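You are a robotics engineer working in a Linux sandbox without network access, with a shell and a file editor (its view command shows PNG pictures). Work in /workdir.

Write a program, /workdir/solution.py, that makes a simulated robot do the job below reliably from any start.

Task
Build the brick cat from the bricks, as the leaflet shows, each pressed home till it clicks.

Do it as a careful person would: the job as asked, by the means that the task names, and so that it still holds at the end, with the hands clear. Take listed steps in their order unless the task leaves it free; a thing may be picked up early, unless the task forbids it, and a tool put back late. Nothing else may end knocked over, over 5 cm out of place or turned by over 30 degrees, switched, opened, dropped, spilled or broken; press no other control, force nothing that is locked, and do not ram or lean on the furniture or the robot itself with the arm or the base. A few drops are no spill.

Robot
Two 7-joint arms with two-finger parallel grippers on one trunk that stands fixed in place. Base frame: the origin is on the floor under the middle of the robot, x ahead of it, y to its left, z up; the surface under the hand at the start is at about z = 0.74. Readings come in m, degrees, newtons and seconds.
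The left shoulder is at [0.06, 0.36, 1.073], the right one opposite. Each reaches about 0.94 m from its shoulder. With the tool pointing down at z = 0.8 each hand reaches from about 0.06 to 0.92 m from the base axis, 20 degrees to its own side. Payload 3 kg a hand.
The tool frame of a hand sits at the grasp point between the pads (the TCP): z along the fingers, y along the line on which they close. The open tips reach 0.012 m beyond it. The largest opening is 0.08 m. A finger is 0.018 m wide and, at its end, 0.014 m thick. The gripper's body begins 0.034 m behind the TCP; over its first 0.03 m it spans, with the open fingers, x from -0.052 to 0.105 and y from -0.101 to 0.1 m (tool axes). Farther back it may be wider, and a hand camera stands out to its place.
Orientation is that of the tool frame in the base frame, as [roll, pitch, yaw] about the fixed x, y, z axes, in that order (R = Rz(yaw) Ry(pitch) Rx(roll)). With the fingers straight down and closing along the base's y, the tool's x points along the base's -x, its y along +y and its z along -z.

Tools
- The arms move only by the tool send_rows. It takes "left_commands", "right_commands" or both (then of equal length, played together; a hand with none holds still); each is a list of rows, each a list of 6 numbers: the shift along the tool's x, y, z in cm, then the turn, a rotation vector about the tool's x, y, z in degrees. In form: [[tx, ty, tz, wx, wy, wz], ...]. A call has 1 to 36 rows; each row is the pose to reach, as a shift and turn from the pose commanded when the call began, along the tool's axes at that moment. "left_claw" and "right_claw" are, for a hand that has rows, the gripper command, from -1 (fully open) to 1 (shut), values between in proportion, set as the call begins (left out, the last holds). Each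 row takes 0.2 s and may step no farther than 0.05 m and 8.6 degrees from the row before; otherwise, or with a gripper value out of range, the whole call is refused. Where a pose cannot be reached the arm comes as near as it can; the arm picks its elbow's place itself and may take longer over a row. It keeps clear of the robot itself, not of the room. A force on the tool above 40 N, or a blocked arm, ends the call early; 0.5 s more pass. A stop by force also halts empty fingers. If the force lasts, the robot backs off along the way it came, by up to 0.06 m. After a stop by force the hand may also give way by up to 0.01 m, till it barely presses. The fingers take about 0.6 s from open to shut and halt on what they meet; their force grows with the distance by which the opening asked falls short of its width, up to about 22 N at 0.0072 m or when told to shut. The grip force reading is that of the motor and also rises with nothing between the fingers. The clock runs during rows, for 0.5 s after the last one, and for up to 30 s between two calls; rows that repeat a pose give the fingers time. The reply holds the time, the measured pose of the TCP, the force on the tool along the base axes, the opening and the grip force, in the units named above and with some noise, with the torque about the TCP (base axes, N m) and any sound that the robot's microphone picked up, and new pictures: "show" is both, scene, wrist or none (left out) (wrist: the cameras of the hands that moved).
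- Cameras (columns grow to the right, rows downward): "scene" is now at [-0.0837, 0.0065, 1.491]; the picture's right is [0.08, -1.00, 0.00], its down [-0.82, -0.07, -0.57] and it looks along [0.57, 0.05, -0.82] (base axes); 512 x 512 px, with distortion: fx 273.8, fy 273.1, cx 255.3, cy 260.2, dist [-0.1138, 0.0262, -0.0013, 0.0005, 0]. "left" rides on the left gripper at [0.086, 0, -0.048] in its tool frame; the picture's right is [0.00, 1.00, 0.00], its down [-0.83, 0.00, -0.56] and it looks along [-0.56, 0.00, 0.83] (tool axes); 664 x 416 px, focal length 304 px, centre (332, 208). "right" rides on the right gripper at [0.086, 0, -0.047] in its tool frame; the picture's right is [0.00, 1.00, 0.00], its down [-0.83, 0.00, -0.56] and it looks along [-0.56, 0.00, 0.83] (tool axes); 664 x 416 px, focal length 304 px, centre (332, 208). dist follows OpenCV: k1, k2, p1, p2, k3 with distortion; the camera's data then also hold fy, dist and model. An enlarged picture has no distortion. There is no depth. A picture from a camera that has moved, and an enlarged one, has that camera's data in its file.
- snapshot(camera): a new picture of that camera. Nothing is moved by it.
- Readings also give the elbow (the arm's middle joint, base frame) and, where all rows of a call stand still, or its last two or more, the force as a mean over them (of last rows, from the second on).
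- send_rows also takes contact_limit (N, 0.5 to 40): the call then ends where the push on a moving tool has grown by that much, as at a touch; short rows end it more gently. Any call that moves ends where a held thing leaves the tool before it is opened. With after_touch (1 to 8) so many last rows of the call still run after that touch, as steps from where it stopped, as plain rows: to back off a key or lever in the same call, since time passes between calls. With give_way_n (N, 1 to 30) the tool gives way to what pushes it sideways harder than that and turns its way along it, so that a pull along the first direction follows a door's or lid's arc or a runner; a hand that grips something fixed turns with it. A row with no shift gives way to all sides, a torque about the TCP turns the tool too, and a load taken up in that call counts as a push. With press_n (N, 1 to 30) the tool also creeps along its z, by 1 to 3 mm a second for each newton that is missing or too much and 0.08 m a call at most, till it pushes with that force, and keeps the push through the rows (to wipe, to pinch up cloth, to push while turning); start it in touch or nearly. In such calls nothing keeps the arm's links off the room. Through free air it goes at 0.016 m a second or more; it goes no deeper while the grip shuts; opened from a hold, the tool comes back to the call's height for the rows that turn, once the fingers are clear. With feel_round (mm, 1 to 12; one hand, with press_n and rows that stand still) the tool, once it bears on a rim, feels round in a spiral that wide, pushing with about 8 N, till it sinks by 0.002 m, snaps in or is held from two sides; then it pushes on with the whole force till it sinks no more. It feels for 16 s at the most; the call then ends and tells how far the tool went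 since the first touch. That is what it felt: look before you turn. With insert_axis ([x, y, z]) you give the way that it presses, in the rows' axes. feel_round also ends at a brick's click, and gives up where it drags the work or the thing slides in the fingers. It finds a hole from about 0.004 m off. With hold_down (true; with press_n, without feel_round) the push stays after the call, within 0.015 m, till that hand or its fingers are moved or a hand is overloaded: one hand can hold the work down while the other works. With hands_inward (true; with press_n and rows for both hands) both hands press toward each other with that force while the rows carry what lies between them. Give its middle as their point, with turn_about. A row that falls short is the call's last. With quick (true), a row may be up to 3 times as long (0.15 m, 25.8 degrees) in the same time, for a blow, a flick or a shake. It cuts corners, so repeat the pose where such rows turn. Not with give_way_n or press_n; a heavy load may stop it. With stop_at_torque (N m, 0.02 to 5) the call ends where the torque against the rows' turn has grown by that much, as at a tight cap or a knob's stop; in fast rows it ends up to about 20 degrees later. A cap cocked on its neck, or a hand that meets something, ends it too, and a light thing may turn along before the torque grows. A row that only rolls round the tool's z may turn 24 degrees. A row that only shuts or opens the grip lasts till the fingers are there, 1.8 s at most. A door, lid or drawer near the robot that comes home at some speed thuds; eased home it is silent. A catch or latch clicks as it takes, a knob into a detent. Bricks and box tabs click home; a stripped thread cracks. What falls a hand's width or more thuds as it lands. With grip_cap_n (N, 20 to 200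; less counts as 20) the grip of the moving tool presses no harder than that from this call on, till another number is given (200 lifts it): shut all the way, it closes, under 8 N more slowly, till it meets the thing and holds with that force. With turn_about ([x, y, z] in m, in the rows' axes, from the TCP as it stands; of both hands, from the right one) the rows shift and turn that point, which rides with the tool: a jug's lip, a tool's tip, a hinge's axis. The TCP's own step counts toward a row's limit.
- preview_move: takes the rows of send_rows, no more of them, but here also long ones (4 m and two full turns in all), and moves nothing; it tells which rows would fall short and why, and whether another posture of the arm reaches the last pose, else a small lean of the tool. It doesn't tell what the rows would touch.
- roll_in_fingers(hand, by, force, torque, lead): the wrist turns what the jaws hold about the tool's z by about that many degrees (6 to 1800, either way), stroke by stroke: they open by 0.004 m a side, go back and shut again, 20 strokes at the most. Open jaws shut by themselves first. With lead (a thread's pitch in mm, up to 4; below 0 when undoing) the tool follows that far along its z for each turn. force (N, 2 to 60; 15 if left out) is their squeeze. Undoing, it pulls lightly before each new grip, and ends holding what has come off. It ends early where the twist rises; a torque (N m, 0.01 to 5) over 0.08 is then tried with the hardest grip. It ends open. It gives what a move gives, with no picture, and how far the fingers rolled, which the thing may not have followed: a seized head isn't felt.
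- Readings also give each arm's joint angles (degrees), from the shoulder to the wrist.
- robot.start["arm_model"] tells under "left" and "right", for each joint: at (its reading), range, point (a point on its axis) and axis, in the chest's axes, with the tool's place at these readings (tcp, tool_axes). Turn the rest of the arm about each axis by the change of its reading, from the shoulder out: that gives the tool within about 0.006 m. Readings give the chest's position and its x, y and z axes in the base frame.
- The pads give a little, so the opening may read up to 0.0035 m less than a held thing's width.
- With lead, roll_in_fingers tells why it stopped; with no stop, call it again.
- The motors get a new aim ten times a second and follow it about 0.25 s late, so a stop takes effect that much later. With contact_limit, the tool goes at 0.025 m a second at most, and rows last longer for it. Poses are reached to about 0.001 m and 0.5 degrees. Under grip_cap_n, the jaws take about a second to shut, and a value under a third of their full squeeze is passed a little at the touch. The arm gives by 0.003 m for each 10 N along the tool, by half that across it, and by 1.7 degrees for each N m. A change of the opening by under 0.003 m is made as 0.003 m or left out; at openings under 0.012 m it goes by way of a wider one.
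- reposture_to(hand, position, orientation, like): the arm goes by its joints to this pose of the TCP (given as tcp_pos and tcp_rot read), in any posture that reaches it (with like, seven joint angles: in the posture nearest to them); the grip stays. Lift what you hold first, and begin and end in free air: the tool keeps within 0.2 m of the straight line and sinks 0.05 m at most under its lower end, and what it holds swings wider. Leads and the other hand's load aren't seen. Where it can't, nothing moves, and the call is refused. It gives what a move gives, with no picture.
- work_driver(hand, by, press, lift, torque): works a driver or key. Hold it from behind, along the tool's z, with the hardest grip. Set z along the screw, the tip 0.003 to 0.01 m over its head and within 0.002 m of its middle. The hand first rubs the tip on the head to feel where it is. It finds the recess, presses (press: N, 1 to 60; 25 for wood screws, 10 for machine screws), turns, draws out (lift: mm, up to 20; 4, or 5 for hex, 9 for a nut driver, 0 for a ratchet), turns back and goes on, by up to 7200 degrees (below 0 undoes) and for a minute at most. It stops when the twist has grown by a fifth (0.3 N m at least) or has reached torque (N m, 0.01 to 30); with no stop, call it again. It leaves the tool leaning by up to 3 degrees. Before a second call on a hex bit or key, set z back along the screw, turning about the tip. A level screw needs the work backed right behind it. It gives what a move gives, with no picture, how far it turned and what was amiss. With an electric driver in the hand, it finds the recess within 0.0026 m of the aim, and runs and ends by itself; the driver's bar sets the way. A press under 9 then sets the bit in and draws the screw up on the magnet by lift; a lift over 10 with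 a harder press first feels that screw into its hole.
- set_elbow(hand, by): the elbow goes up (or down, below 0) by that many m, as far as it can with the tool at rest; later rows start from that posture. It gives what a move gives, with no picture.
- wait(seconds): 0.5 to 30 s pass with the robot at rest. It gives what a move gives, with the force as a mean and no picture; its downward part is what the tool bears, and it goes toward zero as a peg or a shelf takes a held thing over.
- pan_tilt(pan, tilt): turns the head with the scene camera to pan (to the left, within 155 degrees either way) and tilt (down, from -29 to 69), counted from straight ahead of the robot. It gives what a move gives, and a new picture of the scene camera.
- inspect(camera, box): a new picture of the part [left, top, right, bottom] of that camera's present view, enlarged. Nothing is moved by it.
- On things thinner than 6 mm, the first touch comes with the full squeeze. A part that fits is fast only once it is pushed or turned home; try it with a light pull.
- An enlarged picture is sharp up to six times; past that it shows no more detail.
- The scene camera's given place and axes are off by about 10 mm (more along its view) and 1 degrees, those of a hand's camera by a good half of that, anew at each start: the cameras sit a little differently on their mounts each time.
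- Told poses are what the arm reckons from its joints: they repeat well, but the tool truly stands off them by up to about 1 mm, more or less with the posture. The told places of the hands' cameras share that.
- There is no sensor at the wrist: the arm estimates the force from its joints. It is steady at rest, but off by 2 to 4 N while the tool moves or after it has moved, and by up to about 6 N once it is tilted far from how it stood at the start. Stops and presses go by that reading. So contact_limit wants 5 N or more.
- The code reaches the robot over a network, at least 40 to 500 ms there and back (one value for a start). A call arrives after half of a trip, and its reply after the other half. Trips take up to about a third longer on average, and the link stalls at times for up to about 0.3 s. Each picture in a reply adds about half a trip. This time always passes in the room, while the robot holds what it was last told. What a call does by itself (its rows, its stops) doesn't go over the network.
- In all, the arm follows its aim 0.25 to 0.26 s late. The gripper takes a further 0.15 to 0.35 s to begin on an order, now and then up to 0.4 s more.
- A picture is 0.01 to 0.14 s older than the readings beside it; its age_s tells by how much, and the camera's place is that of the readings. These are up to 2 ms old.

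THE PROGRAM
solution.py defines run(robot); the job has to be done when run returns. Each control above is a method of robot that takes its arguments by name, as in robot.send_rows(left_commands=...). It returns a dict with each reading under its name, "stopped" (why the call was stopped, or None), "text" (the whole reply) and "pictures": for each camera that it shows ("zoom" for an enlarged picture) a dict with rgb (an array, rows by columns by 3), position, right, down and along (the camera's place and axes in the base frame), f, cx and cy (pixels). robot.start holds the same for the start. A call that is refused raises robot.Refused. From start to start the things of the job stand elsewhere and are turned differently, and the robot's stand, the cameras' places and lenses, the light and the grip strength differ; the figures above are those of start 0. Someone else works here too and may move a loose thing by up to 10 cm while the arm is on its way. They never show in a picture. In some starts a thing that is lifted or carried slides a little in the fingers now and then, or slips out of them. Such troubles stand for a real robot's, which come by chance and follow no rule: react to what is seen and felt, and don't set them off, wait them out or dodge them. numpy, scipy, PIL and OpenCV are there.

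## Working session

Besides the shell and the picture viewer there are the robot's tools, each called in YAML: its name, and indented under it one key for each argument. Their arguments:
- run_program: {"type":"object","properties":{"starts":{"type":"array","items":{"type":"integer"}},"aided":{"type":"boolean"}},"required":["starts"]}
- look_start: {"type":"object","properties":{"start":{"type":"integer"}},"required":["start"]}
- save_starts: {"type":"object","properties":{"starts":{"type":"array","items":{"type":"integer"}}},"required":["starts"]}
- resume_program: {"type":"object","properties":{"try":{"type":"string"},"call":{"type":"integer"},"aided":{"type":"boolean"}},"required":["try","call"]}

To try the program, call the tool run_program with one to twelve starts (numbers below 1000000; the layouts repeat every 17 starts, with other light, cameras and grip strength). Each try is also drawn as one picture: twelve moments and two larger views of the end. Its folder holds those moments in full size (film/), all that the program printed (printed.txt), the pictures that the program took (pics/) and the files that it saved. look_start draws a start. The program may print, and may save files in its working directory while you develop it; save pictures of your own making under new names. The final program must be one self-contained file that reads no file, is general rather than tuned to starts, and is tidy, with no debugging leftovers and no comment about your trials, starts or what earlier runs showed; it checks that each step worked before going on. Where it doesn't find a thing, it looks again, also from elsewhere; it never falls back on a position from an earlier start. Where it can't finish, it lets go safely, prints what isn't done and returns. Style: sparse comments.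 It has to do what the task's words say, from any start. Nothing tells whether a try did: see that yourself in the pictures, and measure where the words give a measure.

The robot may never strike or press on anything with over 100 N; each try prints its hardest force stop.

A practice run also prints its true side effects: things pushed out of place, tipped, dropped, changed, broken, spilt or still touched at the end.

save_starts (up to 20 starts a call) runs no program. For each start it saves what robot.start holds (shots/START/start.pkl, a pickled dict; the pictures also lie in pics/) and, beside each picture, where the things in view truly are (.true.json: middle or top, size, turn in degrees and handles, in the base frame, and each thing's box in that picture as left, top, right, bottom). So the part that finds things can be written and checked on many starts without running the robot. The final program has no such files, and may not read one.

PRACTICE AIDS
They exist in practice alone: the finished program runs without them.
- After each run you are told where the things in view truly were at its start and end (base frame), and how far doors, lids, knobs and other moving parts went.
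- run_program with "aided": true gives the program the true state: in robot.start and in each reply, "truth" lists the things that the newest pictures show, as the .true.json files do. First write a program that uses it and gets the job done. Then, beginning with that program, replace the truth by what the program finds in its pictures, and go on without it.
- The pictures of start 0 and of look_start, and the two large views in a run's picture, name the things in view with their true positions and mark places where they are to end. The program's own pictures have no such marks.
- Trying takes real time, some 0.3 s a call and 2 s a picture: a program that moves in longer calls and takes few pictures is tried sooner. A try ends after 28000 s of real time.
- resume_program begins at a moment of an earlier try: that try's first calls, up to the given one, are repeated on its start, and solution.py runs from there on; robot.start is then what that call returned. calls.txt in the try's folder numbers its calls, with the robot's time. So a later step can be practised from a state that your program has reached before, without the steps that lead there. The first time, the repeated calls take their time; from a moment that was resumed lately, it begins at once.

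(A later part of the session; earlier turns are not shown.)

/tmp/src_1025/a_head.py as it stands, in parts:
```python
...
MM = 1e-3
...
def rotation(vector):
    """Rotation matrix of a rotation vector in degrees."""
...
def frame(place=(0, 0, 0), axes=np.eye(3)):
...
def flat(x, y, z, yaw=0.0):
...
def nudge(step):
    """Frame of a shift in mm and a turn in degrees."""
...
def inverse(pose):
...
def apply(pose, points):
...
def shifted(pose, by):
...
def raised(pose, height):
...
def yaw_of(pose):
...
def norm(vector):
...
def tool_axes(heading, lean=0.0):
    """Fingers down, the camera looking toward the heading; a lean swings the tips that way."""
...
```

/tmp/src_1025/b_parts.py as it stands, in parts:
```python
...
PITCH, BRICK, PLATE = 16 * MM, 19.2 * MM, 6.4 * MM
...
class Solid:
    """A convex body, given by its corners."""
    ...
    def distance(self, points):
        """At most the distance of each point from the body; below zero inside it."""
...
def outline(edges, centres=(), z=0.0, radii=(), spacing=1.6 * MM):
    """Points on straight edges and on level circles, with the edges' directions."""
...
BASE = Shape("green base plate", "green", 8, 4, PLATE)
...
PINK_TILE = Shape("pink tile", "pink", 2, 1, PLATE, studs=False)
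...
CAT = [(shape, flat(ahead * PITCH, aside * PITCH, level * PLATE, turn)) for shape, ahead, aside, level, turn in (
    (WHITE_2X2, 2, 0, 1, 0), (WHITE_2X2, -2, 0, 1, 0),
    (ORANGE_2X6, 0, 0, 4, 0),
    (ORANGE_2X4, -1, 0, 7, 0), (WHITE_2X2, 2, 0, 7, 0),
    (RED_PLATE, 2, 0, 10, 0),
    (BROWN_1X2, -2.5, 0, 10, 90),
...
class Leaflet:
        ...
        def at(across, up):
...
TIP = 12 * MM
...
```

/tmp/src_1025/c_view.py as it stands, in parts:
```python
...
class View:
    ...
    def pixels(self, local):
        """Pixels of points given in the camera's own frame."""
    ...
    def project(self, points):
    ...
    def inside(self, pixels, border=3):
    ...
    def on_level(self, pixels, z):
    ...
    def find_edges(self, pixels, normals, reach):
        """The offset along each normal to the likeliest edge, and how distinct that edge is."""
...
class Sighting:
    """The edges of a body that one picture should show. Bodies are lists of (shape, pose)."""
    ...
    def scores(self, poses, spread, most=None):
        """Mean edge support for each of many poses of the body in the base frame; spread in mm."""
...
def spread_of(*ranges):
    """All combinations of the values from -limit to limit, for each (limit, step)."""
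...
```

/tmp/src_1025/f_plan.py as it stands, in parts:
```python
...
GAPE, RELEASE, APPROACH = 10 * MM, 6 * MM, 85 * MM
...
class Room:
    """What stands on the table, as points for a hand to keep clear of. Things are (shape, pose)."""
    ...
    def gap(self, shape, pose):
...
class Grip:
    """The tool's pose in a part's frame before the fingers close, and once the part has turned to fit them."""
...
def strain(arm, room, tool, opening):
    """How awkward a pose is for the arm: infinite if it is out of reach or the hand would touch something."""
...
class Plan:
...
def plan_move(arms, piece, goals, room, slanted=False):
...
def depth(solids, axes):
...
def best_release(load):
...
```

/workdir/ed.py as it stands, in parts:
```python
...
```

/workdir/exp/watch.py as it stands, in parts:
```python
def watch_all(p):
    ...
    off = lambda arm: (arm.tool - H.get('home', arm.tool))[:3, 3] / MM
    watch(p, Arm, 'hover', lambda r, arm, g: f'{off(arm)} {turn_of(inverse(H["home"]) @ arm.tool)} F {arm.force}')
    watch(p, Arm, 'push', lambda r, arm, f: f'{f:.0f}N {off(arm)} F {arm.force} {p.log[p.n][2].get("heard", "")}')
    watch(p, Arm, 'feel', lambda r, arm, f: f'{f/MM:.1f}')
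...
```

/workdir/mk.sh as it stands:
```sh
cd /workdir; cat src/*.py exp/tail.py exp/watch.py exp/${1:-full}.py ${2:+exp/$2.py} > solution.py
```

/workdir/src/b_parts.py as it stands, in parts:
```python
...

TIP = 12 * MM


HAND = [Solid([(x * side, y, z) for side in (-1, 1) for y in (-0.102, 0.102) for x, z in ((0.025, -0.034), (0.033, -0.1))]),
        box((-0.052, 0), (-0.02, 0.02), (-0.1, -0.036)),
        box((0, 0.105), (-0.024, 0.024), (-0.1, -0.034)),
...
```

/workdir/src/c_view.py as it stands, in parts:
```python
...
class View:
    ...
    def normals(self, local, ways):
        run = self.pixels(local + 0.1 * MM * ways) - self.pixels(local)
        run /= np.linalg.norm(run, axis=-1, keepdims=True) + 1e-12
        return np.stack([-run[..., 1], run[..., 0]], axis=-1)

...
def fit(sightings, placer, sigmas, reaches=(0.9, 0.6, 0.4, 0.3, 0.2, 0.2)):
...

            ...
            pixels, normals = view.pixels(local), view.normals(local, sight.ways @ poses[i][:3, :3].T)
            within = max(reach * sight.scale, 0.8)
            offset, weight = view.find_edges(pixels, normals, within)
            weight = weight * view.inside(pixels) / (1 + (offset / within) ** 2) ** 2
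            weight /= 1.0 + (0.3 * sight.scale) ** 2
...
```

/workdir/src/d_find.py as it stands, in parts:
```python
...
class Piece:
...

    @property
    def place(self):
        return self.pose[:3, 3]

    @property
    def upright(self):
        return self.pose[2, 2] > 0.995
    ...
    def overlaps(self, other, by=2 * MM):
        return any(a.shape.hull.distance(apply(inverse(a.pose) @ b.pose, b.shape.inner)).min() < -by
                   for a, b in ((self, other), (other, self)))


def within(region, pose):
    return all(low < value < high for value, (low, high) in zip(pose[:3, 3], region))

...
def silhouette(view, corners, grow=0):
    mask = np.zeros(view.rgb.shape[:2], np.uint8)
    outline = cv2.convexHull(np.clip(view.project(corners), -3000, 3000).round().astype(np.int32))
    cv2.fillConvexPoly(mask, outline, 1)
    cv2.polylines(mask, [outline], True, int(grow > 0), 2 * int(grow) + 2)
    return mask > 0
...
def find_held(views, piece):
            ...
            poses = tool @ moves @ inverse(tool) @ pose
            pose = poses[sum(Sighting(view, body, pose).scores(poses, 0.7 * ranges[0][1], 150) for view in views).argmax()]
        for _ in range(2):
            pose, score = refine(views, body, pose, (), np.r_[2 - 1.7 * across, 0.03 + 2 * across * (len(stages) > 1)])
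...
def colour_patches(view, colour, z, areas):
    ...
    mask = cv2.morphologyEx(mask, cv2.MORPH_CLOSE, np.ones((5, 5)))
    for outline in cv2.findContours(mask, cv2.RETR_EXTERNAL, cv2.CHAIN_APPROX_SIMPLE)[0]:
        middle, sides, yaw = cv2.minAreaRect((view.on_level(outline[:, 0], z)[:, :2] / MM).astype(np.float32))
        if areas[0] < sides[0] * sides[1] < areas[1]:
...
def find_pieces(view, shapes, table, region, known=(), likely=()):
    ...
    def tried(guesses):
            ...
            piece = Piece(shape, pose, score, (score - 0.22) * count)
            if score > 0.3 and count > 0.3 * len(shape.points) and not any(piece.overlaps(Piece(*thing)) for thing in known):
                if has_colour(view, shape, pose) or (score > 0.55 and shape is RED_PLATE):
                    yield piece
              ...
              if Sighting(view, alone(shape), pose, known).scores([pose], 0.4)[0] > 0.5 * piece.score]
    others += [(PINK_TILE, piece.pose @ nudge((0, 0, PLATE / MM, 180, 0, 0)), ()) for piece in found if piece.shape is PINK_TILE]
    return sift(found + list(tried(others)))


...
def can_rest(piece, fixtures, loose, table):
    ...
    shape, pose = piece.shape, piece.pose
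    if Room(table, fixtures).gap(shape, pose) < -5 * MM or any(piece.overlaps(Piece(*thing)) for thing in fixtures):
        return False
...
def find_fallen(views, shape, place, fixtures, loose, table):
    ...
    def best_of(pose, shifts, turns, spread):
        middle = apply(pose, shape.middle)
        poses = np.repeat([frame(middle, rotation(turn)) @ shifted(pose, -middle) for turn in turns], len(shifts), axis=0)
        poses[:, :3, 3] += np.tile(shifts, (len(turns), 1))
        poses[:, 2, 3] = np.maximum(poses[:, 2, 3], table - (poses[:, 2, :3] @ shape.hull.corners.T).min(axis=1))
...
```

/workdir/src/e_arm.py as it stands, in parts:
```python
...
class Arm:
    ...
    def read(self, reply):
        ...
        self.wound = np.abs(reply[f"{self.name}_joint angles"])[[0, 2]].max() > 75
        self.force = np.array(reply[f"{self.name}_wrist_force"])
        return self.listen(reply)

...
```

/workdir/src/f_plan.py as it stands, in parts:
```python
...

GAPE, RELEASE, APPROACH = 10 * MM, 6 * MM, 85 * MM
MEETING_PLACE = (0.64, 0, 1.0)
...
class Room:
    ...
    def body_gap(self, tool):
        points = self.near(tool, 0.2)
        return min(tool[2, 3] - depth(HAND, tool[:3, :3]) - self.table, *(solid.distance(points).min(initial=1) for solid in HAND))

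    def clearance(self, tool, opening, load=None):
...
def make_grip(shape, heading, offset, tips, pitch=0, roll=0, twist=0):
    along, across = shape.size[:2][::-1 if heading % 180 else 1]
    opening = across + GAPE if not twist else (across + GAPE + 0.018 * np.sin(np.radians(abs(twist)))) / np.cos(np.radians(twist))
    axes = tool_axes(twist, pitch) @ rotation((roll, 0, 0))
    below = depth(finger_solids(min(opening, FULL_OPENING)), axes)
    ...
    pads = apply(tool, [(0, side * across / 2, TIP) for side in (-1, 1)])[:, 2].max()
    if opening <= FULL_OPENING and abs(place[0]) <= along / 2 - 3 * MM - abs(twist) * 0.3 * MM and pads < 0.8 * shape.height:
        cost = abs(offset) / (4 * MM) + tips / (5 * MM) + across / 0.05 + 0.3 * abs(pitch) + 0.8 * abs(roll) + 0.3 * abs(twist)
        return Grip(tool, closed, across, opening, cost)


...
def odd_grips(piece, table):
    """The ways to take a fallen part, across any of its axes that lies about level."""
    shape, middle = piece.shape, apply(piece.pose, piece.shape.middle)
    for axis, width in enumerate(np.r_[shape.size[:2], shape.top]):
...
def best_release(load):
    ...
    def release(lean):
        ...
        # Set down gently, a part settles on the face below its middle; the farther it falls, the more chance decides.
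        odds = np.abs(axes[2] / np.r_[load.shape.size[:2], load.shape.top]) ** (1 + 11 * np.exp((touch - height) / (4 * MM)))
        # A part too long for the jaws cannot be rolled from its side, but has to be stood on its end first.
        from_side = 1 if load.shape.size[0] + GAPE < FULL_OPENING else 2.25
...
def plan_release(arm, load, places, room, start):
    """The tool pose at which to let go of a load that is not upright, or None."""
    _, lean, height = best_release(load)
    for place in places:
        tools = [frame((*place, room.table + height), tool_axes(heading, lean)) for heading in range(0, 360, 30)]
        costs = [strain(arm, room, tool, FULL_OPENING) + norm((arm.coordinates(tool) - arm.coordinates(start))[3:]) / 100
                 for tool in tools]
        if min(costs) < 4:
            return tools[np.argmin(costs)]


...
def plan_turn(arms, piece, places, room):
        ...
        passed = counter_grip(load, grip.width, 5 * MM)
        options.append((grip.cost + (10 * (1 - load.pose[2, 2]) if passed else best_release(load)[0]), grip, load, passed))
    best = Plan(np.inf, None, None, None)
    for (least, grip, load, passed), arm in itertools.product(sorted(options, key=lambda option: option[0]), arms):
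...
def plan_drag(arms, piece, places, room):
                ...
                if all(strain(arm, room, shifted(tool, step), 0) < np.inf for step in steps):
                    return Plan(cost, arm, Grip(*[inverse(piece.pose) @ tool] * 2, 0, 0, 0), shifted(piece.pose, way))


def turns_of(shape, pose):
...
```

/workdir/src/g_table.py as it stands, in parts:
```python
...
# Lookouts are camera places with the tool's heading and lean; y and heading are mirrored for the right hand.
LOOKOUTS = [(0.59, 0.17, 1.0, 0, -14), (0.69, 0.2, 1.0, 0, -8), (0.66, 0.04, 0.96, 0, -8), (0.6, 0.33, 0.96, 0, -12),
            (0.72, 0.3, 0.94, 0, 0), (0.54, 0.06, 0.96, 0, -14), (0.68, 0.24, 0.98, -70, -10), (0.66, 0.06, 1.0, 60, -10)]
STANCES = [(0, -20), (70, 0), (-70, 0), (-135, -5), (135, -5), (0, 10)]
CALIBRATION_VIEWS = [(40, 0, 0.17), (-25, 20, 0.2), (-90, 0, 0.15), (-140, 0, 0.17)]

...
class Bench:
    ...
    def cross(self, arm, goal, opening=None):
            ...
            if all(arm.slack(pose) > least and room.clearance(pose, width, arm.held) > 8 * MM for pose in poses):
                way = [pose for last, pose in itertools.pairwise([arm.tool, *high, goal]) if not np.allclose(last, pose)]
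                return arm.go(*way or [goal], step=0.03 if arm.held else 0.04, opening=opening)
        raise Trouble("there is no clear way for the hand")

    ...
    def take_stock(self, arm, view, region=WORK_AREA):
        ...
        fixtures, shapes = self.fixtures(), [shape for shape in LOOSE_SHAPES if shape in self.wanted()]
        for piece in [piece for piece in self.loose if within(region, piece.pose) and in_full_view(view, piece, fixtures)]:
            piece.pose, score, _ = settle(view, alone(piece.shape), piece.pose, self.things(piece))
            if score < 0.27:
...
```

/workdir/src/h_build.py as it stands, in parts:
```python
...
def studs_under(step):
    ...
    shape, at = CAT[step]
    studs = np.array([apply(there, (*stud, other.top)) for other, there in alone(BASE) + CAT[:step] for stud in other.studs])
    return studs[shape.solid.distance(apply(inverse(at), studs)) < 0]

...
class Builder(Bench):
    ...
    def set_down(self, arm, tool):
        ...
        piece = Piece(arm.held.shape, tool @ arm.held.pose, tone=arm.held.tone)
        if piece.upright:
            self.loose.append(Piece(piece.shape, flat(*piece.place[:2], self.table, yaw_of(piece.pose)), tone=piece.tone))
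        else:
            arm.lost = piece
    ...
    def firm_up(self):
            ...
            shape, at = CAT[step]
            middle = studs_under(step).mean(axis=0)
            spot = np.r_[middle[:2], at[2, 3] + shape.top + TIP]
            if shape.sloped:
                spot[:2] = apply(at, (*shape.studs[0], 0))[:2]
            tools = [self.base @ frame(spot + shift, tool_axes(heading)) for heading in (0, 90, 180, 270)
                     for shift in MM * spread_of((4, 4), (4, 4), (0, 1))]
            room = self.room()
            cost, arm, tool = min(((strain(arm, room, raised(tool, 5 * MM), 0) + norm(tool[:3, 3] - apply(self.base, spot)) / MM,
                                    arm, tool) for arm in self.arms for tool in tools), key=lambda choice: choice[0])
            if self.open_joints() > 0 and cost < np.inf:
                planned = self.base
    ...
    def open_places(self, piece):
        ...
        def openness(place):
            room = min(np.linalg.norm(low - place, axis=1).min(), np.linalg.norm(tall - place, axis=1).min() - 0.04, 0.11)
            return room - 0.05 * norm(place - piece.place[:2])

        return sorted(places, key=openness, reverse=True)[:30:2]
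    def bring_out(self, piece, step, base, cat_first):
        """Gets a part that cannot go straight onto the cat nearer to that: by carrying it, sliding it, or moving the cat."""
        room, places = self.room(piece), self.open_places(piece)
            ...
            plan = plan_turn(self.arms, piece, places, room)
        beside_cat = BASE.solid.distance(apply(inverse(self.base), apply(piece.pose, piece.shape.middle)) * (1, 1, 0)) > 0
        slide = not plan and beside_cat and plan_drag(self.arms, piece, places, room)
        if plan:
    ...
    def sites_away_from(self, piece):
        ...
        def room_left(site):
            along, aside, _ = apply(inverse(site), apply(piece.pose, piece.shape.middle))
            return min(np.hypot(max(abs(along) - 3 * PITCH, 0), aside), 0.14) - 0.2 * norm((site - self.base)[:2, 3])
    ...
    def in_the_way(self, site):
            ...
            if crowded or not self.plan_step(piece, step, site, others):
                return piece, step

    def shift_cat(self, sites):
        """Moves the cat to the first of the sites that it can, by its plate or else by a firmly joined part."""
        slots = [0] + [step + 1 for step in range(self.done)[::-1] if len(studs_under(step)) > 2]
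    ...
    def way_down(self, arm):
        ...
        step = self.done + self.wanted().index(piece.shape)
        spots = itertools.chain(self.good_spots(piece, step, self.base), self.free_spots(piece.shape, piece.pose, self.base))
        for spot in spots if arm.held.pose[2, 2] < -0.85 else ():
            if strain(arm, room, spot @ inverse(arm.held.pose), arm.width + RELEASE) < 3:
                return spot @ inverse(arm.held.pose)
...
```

```bash
cd /workdir && cat > /tmp/e.py <<'EOF'
from ed import *
sub('b_parts', '''TIP = 12 * MM


HAND = [Solid([(x * side, y, z) for side in (-1, 1) for y in (-0.102, 0.102) for x, z in ((0.025, -0.034), (0.033, -0.1))]),
''', '''TIP = 12 * MM
HAND = [Solid([(x * side, y, z) for side in (-1, 1) for y in (-0.102, 0.102)
               for x, z in ((0.025, -0.034), (0.033, -0.1))]),
''')
sub('c_view', '''            within = max(reach * sight.scale, 0.8)
            offset, weight = view.find_edges(pixels, normals, within)
            weight = weight * view.inside(pixels) / (1 + (offset / within) ** 2) ** 2''',
'''            window = max(reach * sight.scale, 0.8)
            offset, weight = view.find_edges(pixels, normals, window)
            weight = weight * view.inside(pixels) / (1 + (offset / window) ** 2) ** 2''')
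sub('d_find', '''    outline = cv2.convexHull(np.clip(view.project(corners), -3000, 3000).round().astype(np.int32))
    cv2.fillConvexPoly(mask, outline, 1)
    cv2.polylines(mask, [outline], True, int(grow > 0), 2 * int(grow) + 2)''',
'''    border = cv2.convexHull(np.clip(view.project(corners), -3000, 3000).round().astype(np.int32))
    cv2.fillConvexPoly(mask, border, 1)
    cv2.polylines(mask, [border], True, int(grow > 0), 2 * int(grow) + 2)''',
'''    for outline in cv2.findContours(mask, cv2.RETR_EXTERNAL, cv2.CHAIN_APPROX_SIMPLE)[0]:
        middle, sides, yaw = cv2.minAreaRect((view.on_level(outline[:, 0], z)[:, :2] / MM).astype(np.float32))''',
'''    for border in cv2.findContours(mask, cv2.RETR_EXTERNAL, cv2.CHAIN_APPROX_SIMPLE)[0]:
        middle, sides, yaw = cv2.minAreaRect((view.on_level(border[:, 0], z)[:, :2] / MM).astype(np.float32))''',
'''            pose = poses[sum(Sighting(view, body, pose).scores(poses, 0.7 * ranges[0][1], 150) for view in views).argmax()]
''', '''            scores = sum(Sighting(view, body, pose).scores(poses, 0.7 * ranges[0][1], 150) for view in views)
            pose = poses[scores.argmax()]
''',
'''            if score > 0.3 and count > 0.3 * len(shape.points) and not any(piece.overlaps(Piece(*thing)) for thing in known):
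''', '''            if score > 0.3 and count > 0.3 * len(shape.points) and not piece.runs_into(known):
''',
'''                   for a, b in ((self, other), (other, self)))
''', '''                   for a, b in ((self, other), (other, self)))

    def runs_into(self, things):
        return any(self.overlaps(Piece(*thing)) for thing in things)
''',
'''    if Room(table, fixtures).gap(shape, pose) < -5 * MM or any(piece.overlaps(Piece(*thing)) for thing in fixtures):''',
'''    if Room(table, fixtures).gap(shape, pose) < -5 * MM or piece.runs_into(fixtures):''',
'''    others += [(PINK_TILE, piece.pose @ nudge((0, 0, PLATE / MM, 180, 0, 0)), ()) for piece in found if piece.shape is PINK_TILE]
''', '''    others += [(PINK_TILE, piece.pose @ nudge((0, 0, PLATE / MM, 180, 0, 0)), ())
               for piece in found if piece.shape is PINK_TILE]
''',
'''        poses = np.repeat([frame(middle, rotation(turn)) @ shifted(pose, -middle) for turn in turns], len(shifts), axis=0)
''', '''        turned = [frame(middle, rotation(turn)) @ shifted(pose, -middle) for turn in turns]
        poses = np.repeat(turned, len(shifts), axis=0)
''')
sub('e_arm', '''        self.force = np.array(reply[f"{self.name}_wrist_force"])
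''', '')
sub('f_plan', '''        return min(tool[2, 3] - depth(HAND, tool[:3, :3]) - self.table, *(solid.distance(points).min(initial=1) for solid in HAND))
''', '''        over_table = tool[2, 3] - depth(HAND, tool[:3, :3]) - self.table
        return min(over_table, *(solid.distance(points).min(initial=1) for solid in HAND))
''',
'''    opening = across + GAPE if not twist else (across + GAPE + 0.018 * np.sin(np.radians(abs(twist)))) / np.cos(np.radians(twist))
''', '''    opening = (across + GAPE + FINGER_WIDTH * np.sin(np.radians(abs(twist)))) / np.cos(np.radians(twist))
''',
'''    if opening <= FULL_OPENING and abs(place[0]) <= along / 2 - 3 * MM - abs(twist) * 0.3 * MM and pads < 0.8 * shape.height:
        cost = abs(offset) / (4 * MM) + tips / (5 * MM) + across / 0.05 + 0.3 * abs(pitch) + 0.8 * abs(roll) + 0.3 * abs(twist)
        return Grip(tool, closed, across, opening, cost)
''', '''    on_face = abs(place[0]) <= along / 2 - 3 * MM - abs(twist) * 0.3 * MM and pads < 0.8 * shape.height
    if opening > FULL_OPENING or not on_face:
        return None
    slant = 0.3 * abs(pitch) + 0.8 * abs(roll) + 0.3 * abs(twist)
    return Grip(tool, closed, across, opening, abs(offset) / (4 * MM) + tips / (5 * MM) + across / 0.05 + slant)
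''',
'GAPE, RELEASE, APPROACH = 10 * MM, 6 * MM, 85 * MM', 'GAPE, RELEASE, APPROACH = 10 * MM, 6 * MM, 85 * MM',
'''        odds = np.abs(axes[2] / np.r_[load.shape.size[:2], load.shape.top]) ** (1 + 11 * np.exp((touch - height) / (4 * MM)))
''', '''        gentleness = np.exp((touch - height) / (4 * MM))
        odds = np.abs(axes[2] / np.r_[load.shape.size[:2], load.shape.top]) ** (1 + 11 * gentleness)
''',
'''    _, lean, height = best_release(load)
    for place in places:''', '''    def cost(tool):
        swing = norm((arm.coordinates(tool) - arm.coordinates(start))[3:])
        return strain(arm, room, tool, FULL_OPENING) + swing / 100

    _, lean, height = best_release(load)
    for place in places:''',
'''        costs = [strain(arm, room, tool, FULL_OPENING) + norm((arm.coordinates(tool) - arm.coordinates(start))[3:]) / 100
                 for tool in tools]
        if min(costs) < 4:
            return tools[np.argmin(costs)]
''', '''        if cost(best := min(tools, key=cost)) < 4:
            return best
    return None
''',
'''        options.append((grip.cost + (10 * (1 - load.pose[2, 2]) if passed else best_release(load)[0]), grip, load, passed))
''', '''        onward = 10 * (1 - load.pose[2, 2]) if passed else best_release(load)[0]
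        options.append((grip.cost + onward, grip, load, passed))
''',
'''                    return Plan(cost, arm, Grip(*[inverse(piece.pose) @ tool] * 2, 0, 0, 0), shifted(piece.pose, way))
''', '''                    return Plan(cost, arm, Grip(*[inverse(piece.pose) @ tool] * 2, 0, 0, 0), shifted(piece.pose, way))
    return None
''')
sub('b_parts', 'TIP = 12 * MM\n', 'TIP, FINGER_WIDTH = 12 * MM, 18 * MM\n')
sub('g_table', '''LOOKOUTS = [(0.59, 0.17, 1.0, 0, -14), (0.69, 0.2, 1.0, 0, -8), (0.66, 0.04, 0.96, 0, -8), (0.6, 0.33, 0.96, 0, -12),
            (0.72, 0.3, 0.94, 0, 0), (0.54, 0.06, 0.96, 0, -14), (0.68, 0.24, 0.98, -70, -10), (0.66, 0.06, 1.0, 60, -10)]
''', '''LOOKOUTS = [(0.59, 0.17, 1.0, 0, -14), (0.69, 0.2, 1.0, 0, -8), (0.66, 0.04, 0.96, 0, -8),
            (0.6, 0.33, 0.96, 0, -12), (0.72, 0.3, 0.94, 0, 0), (0.54, 0.06, 0.96, 0, -14),
            (0.68, 0.24, 0.98, -70, -10), (0.66, 0.06, 1.0, 60, -10)]
''',
'''                way = [pose for last, pose in itertools.pairwise([arm.tool, *high, goal]) if not np.allclose(last, pose)]
                return arm.go(*way or [goal], step=0.03 if arm.held else 0.04, opening=opening)
''', '''                legs = itertools.pairwise([arm.tool, *high, goal])
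                way = [end for start, end in legs if not np.allclose(start, end)]
                arm.go(*way or [goal], step=0.03 if arm.held else 0.04, opening=opening)
                return
''',
'''        for piece in [piece for piece in self.loose if within(region, piece.pose) and in_full_view(view, piece, fixtures)]:
''', '''        in_view = [piece for piece in self.loose if within(region, piece.pose) and in_full_view(view, piece, fixtures)]
        for piece in in_view:
''')
sub('h_build', '''    studs = np.array([apply(there, (*stud, other.top)) for other, there in alone(BASE) + CAT[:step] for stud in other.studs])
''', '''    built = alone(BASE) + CAT[:step]
    studs = np.array([apply(there, (*stud, other.top)) for other, there in built for stud in other.studs])
''',
'''            self.loose.append(Piece(piece.shape, flat(*piece.place[:2], self.table, yaw_of(piece.pose)), tone=piece.tone))
''', '''            piece.pose = flat(*piece.place[:2], self.table, yaw_of(piece.pose))
            self.loose.append(piece)
''',
'''            middle = studs_under(step).mean(axis=0)
            spot = np.r_[middle[:2], at[2, 3] + shape.top + TIP]
            if shape.sloped:
                spot[:2] = apply(at, (*shape.studs[0], 0))[:2]
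            tools = [self.base @ frame(spot + shift, tool_axes(heading)) for heading in (0, 90, 180, 270)
                     for shift in MM * spread_of((4, 4), (4, 4), (0, 1))]
            room = self.room()
            cost, arm, tool = min(((strain(arm, room, raised(tool, 5 * MM), 0) + norm(tool[:3, 3] - apply(self.base, spot)) / MM,
                                    arm, tool) for arm in self.arms for tool in tools), key=lambda choice: choice[0])
''', '''            middle = apply(at, (*shape.studs[0], 0)) if shape.sloped else studs_under(step).mean(axis=0)
            spot, room, choices = np.r_[middle[:2], at[2, 3] + shape.top + TIP], self.room(), []
            shifts = spread_of((4, 4), (4, 4), (0, 1))
            for arm, heading, shift in itertools.product(self.arms, range(0, 360, 90), shifts):
                tool = self.base @ frame(spot + shift * MM, tool_axes(heading))
                choices.append((strain(arm, room, raised(tool, 5 * MM), 0) + norm(shift), arm, tool))
            cost, arm, tool = min(choices, key=lambda choice: choice[0])
''',
'''        if piece.upright:
            return plan_move(self.arms, piece, turns_of(piece.shape, base @ CAT[step][1]), Room(self.table, things))
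''', '''        goals = turns_of(piece.shape, base @ CAT[step][1])
        return plan_move(self.arms, piece, goals, Room(self.table, things)) if piece.upright else None
''',
'''            room = min(np.linalg.norm(low - place, axis=1).min(), np.linalg.norm(tall - place, axis=1).min() - 0.04, 0.11)
            return room - 0.05 * norm(place - piece.place[:2])
''', '''            to_low, to_tall = (np.linalg.norm(points - place, axis=1).min() for points in (low, tall))
            return min(to_low, to_tall - 0.04, 0.11) - 0.05 * norm(place - piece.place[:2])
''',
'''        """Gets a part that cannot go straight onto the cat nearer to that: by carrying it, sliding it, or moving the cat."""''',
'''        """Makes a part easier to take: by carrying or turning it, by sliding it, or by moving the cat."""''',
'''        beside_cat = BASE.solid.distance(apply(inverse(self.base), apply(piece.pose, piece.shape.middle)) * (1, 1, 0)) > 0
''', '''        beside_cat = BASE.solid.distance(apply(inverse(self.base), piece.middle) * (1, 1, 0)) > 0
''',
'''            along, aside, _ = apply(inverse(site), apply(piece.pose, piece.shape.middle))''',
'''            along, aside, _ = apply(inverse(site), piece.middle)''',
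'''        spots = itertools.chain(self.good_spots(piece, step, self.base), self.free_spots(piece.shape, piece.pose, self.base))
''', '''        spots = itertools.chain(self.good_spots(piece, step, self.base),
                                self.free_spots(piece.shape, piece.pose, self.base))
''',
'''                return piece, step

''', '''                return piece, step
        return None

''')
sub('d_find', '''    @property
    def upright(self):''', '''    @property
    def middle(self):
        return apply(self.pose, self.shape.middle)

    @property
    def upright(self):''')
sub('f_plan', 'shape, middle = piece.shape, apply(piece.pose, piece.shape.middle)', 'shape, middle = piece.shape, piece.middle')
sub('exp/watch.py', "F {arm.force}')\n    watch(p, Arm, 'push'", "F {F(arm)}')\n    watch(p, Arm, 'push'", "F {arm.force} {p.log", "F {F(arm)} {p.log",
 "    H = {}\n", "    H = {}\n    F = lambda arm: p.log[p.n][2].get(arm.name + '_wrist_force')\n")
EOF
PYTHONPATH=. python /tmp/e.py; awk 'length > 120 {print FILENAME": "FNR": "length}' src/*.py; cat src/*.py > /tmp/all.py; python -m pyflakes /tmp/all.py; python -m pylint --version; python - <<'EOF'
import ast,collections,re
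s=open('/tmp/all.py').read(); t=ast.parse(s)
names=set()
for n in ast.walk(t):
    if isinstance(n,(ast.FunctionDef,ast.ClassDef)): names.add(n.name)
    if isinstance(n,ast.Name) and isinstance(n.ctx,ast.Store): names.add(n.id)
    if isinstance(n,ast.Attribute) and isinstance(n.ctx,ast.Store): names.add(n.attr)
    if isinstance(n,ast.arg): names.add(n.arg)
for x in sorted(names):
    if len(re.findall(r'\b'+x+r'\b',s))<2: print('once:',x)
top={n.name for n in t.body if isinstance(n,(ast.FunctionDef,ast.ClassDef))}
for f in ast.walk(t):
    if isinstance(f,ast.FunctionDef):
        st={n.id for n in ast.walk(f) if isinstance(n,ast.Name) and isinstance(n.ctx,ast.Store)}|{a.arg for a in f.args.args}
        if st&top: print('shadow',f.name,st&top)
        ld={n.id for n in ast.walk(f) if isinstance(n,ast.Name) and isinstance(n.ctx,ast.Load)}
        if st-ld-{'_','self'}: print('unused',f.name,st-ld-{'_','self'})
EOF
```

```text
once: _eye
unused edges_for {'_eye'}
shadow normals {'run'}
python3.13: No module named pyflakes
python3.13: No module named pylint
```

```bash
cd /workdir && cat > /tmp/e.py <<'EOF'
from ed import *
sub('c_view','''        run = self.pixels(local + 0.1 * MM * ways) - self.pixels(local)
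        run /= np.linalg.norm(run, axis=-1, keepdims=True) + 1e-12
        return np.stack([-run[..., 1], run[..., 0]], axis=-1)''','''        along = self.pixels(local + 0.1 * MM * ways) - self.pixels(local)
        along /= np.linalg.norm(along, axis=-1, keepdims=True) + 1e-12
        return np.stack([-along[..., 1], along[..., 0]], axis=-1)''')
EOF
PYTHONPATH=. python /tmp/e.py; sh mk.sh; (OMP_NUM_THREADS=1 python fake.py 5 seed=2 drop=.005 2>&1 | tail -5) & (OMP_NUM_THREADS=1 timeout 500 python t29.py 2>&1 | tail -8); wait; sh mk.sh full slip
```

```text
red 2x2 plate down right cost 1.5 w 32 pick [  0.  -0. 110.] 1s  HAND 0.0315 [ 0.  0. 13.] [ 90.   0. 120.] [-90.  -0. -30.] 0.19 0.2
red 2x2 plate side right cost 0.1 w 32 pick [ 31.95  11.63 -70.  ] 1s  tilt 35 drop 0 [-18.19 -10.5  -60.  ]
brown 1x2 brick down right cost 0.5 w 16 pick [ 0. -0. 20.] 4s  HAND 0.0315 [ 0.  0. 15.] [ 90.   0. 120.] [-90.  -0. -30.] 0.19 0.2
brown 1x2 brick side right cost 0.6 w 32 pick [ 19.73   7.18 110.  ] 0s  tilt 25 drop 0 [-38.11 -22.   120.  ]
brown sloped brick down right cost 1.4 w 32 pick [  0.  -0. 110.] 3s  HAND 0.0155 [-1.  0. 15.] [ 90.   0. 120.] [-90.  -0. -30.] 0.19 0.2
brown sloped brick side right cost 2.5 w 32 pick [ 19.73   7.18 110.  ] 0s  tilt 25 drop 1 [-38.11 -22.   120.  ]
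pink tile down right cost 2.2 w 16 pick [ 0. -0. 20.] 0s  HAND 0.0315 [ 0.  0. 13.] [ 90.   0. 120.] [-90.  -0. -30.] 0.19 0.2
pink tile side right cost 1.3 w 32 pick [ 31.95  11.63 -70.  ] 0s  tilt 46 drop 1 [ -8.66  -5.   -60.  ]
Step 5: the white 2x2 brick slipped out of the fingers.
Step 13: the brown sloped brick slipped out of the fingers.
The cat is built.
== 5: built 13 calls 506 pics 176 sim 784s real 196s base moved 87 ['[132] drop white 2x2 brick', '[171] HIT right 2 [ 0.75 -0.04  0.78] 5', '[172] HIT right 2 [ 0.75 -0.04  0.78] 15', '[203] HIT right 0 [ 0.75 -0.04  0.78] 5', '[204] HIT right 0 [ 0.75 -0.04  0.78] 15', '[308] no click']
```

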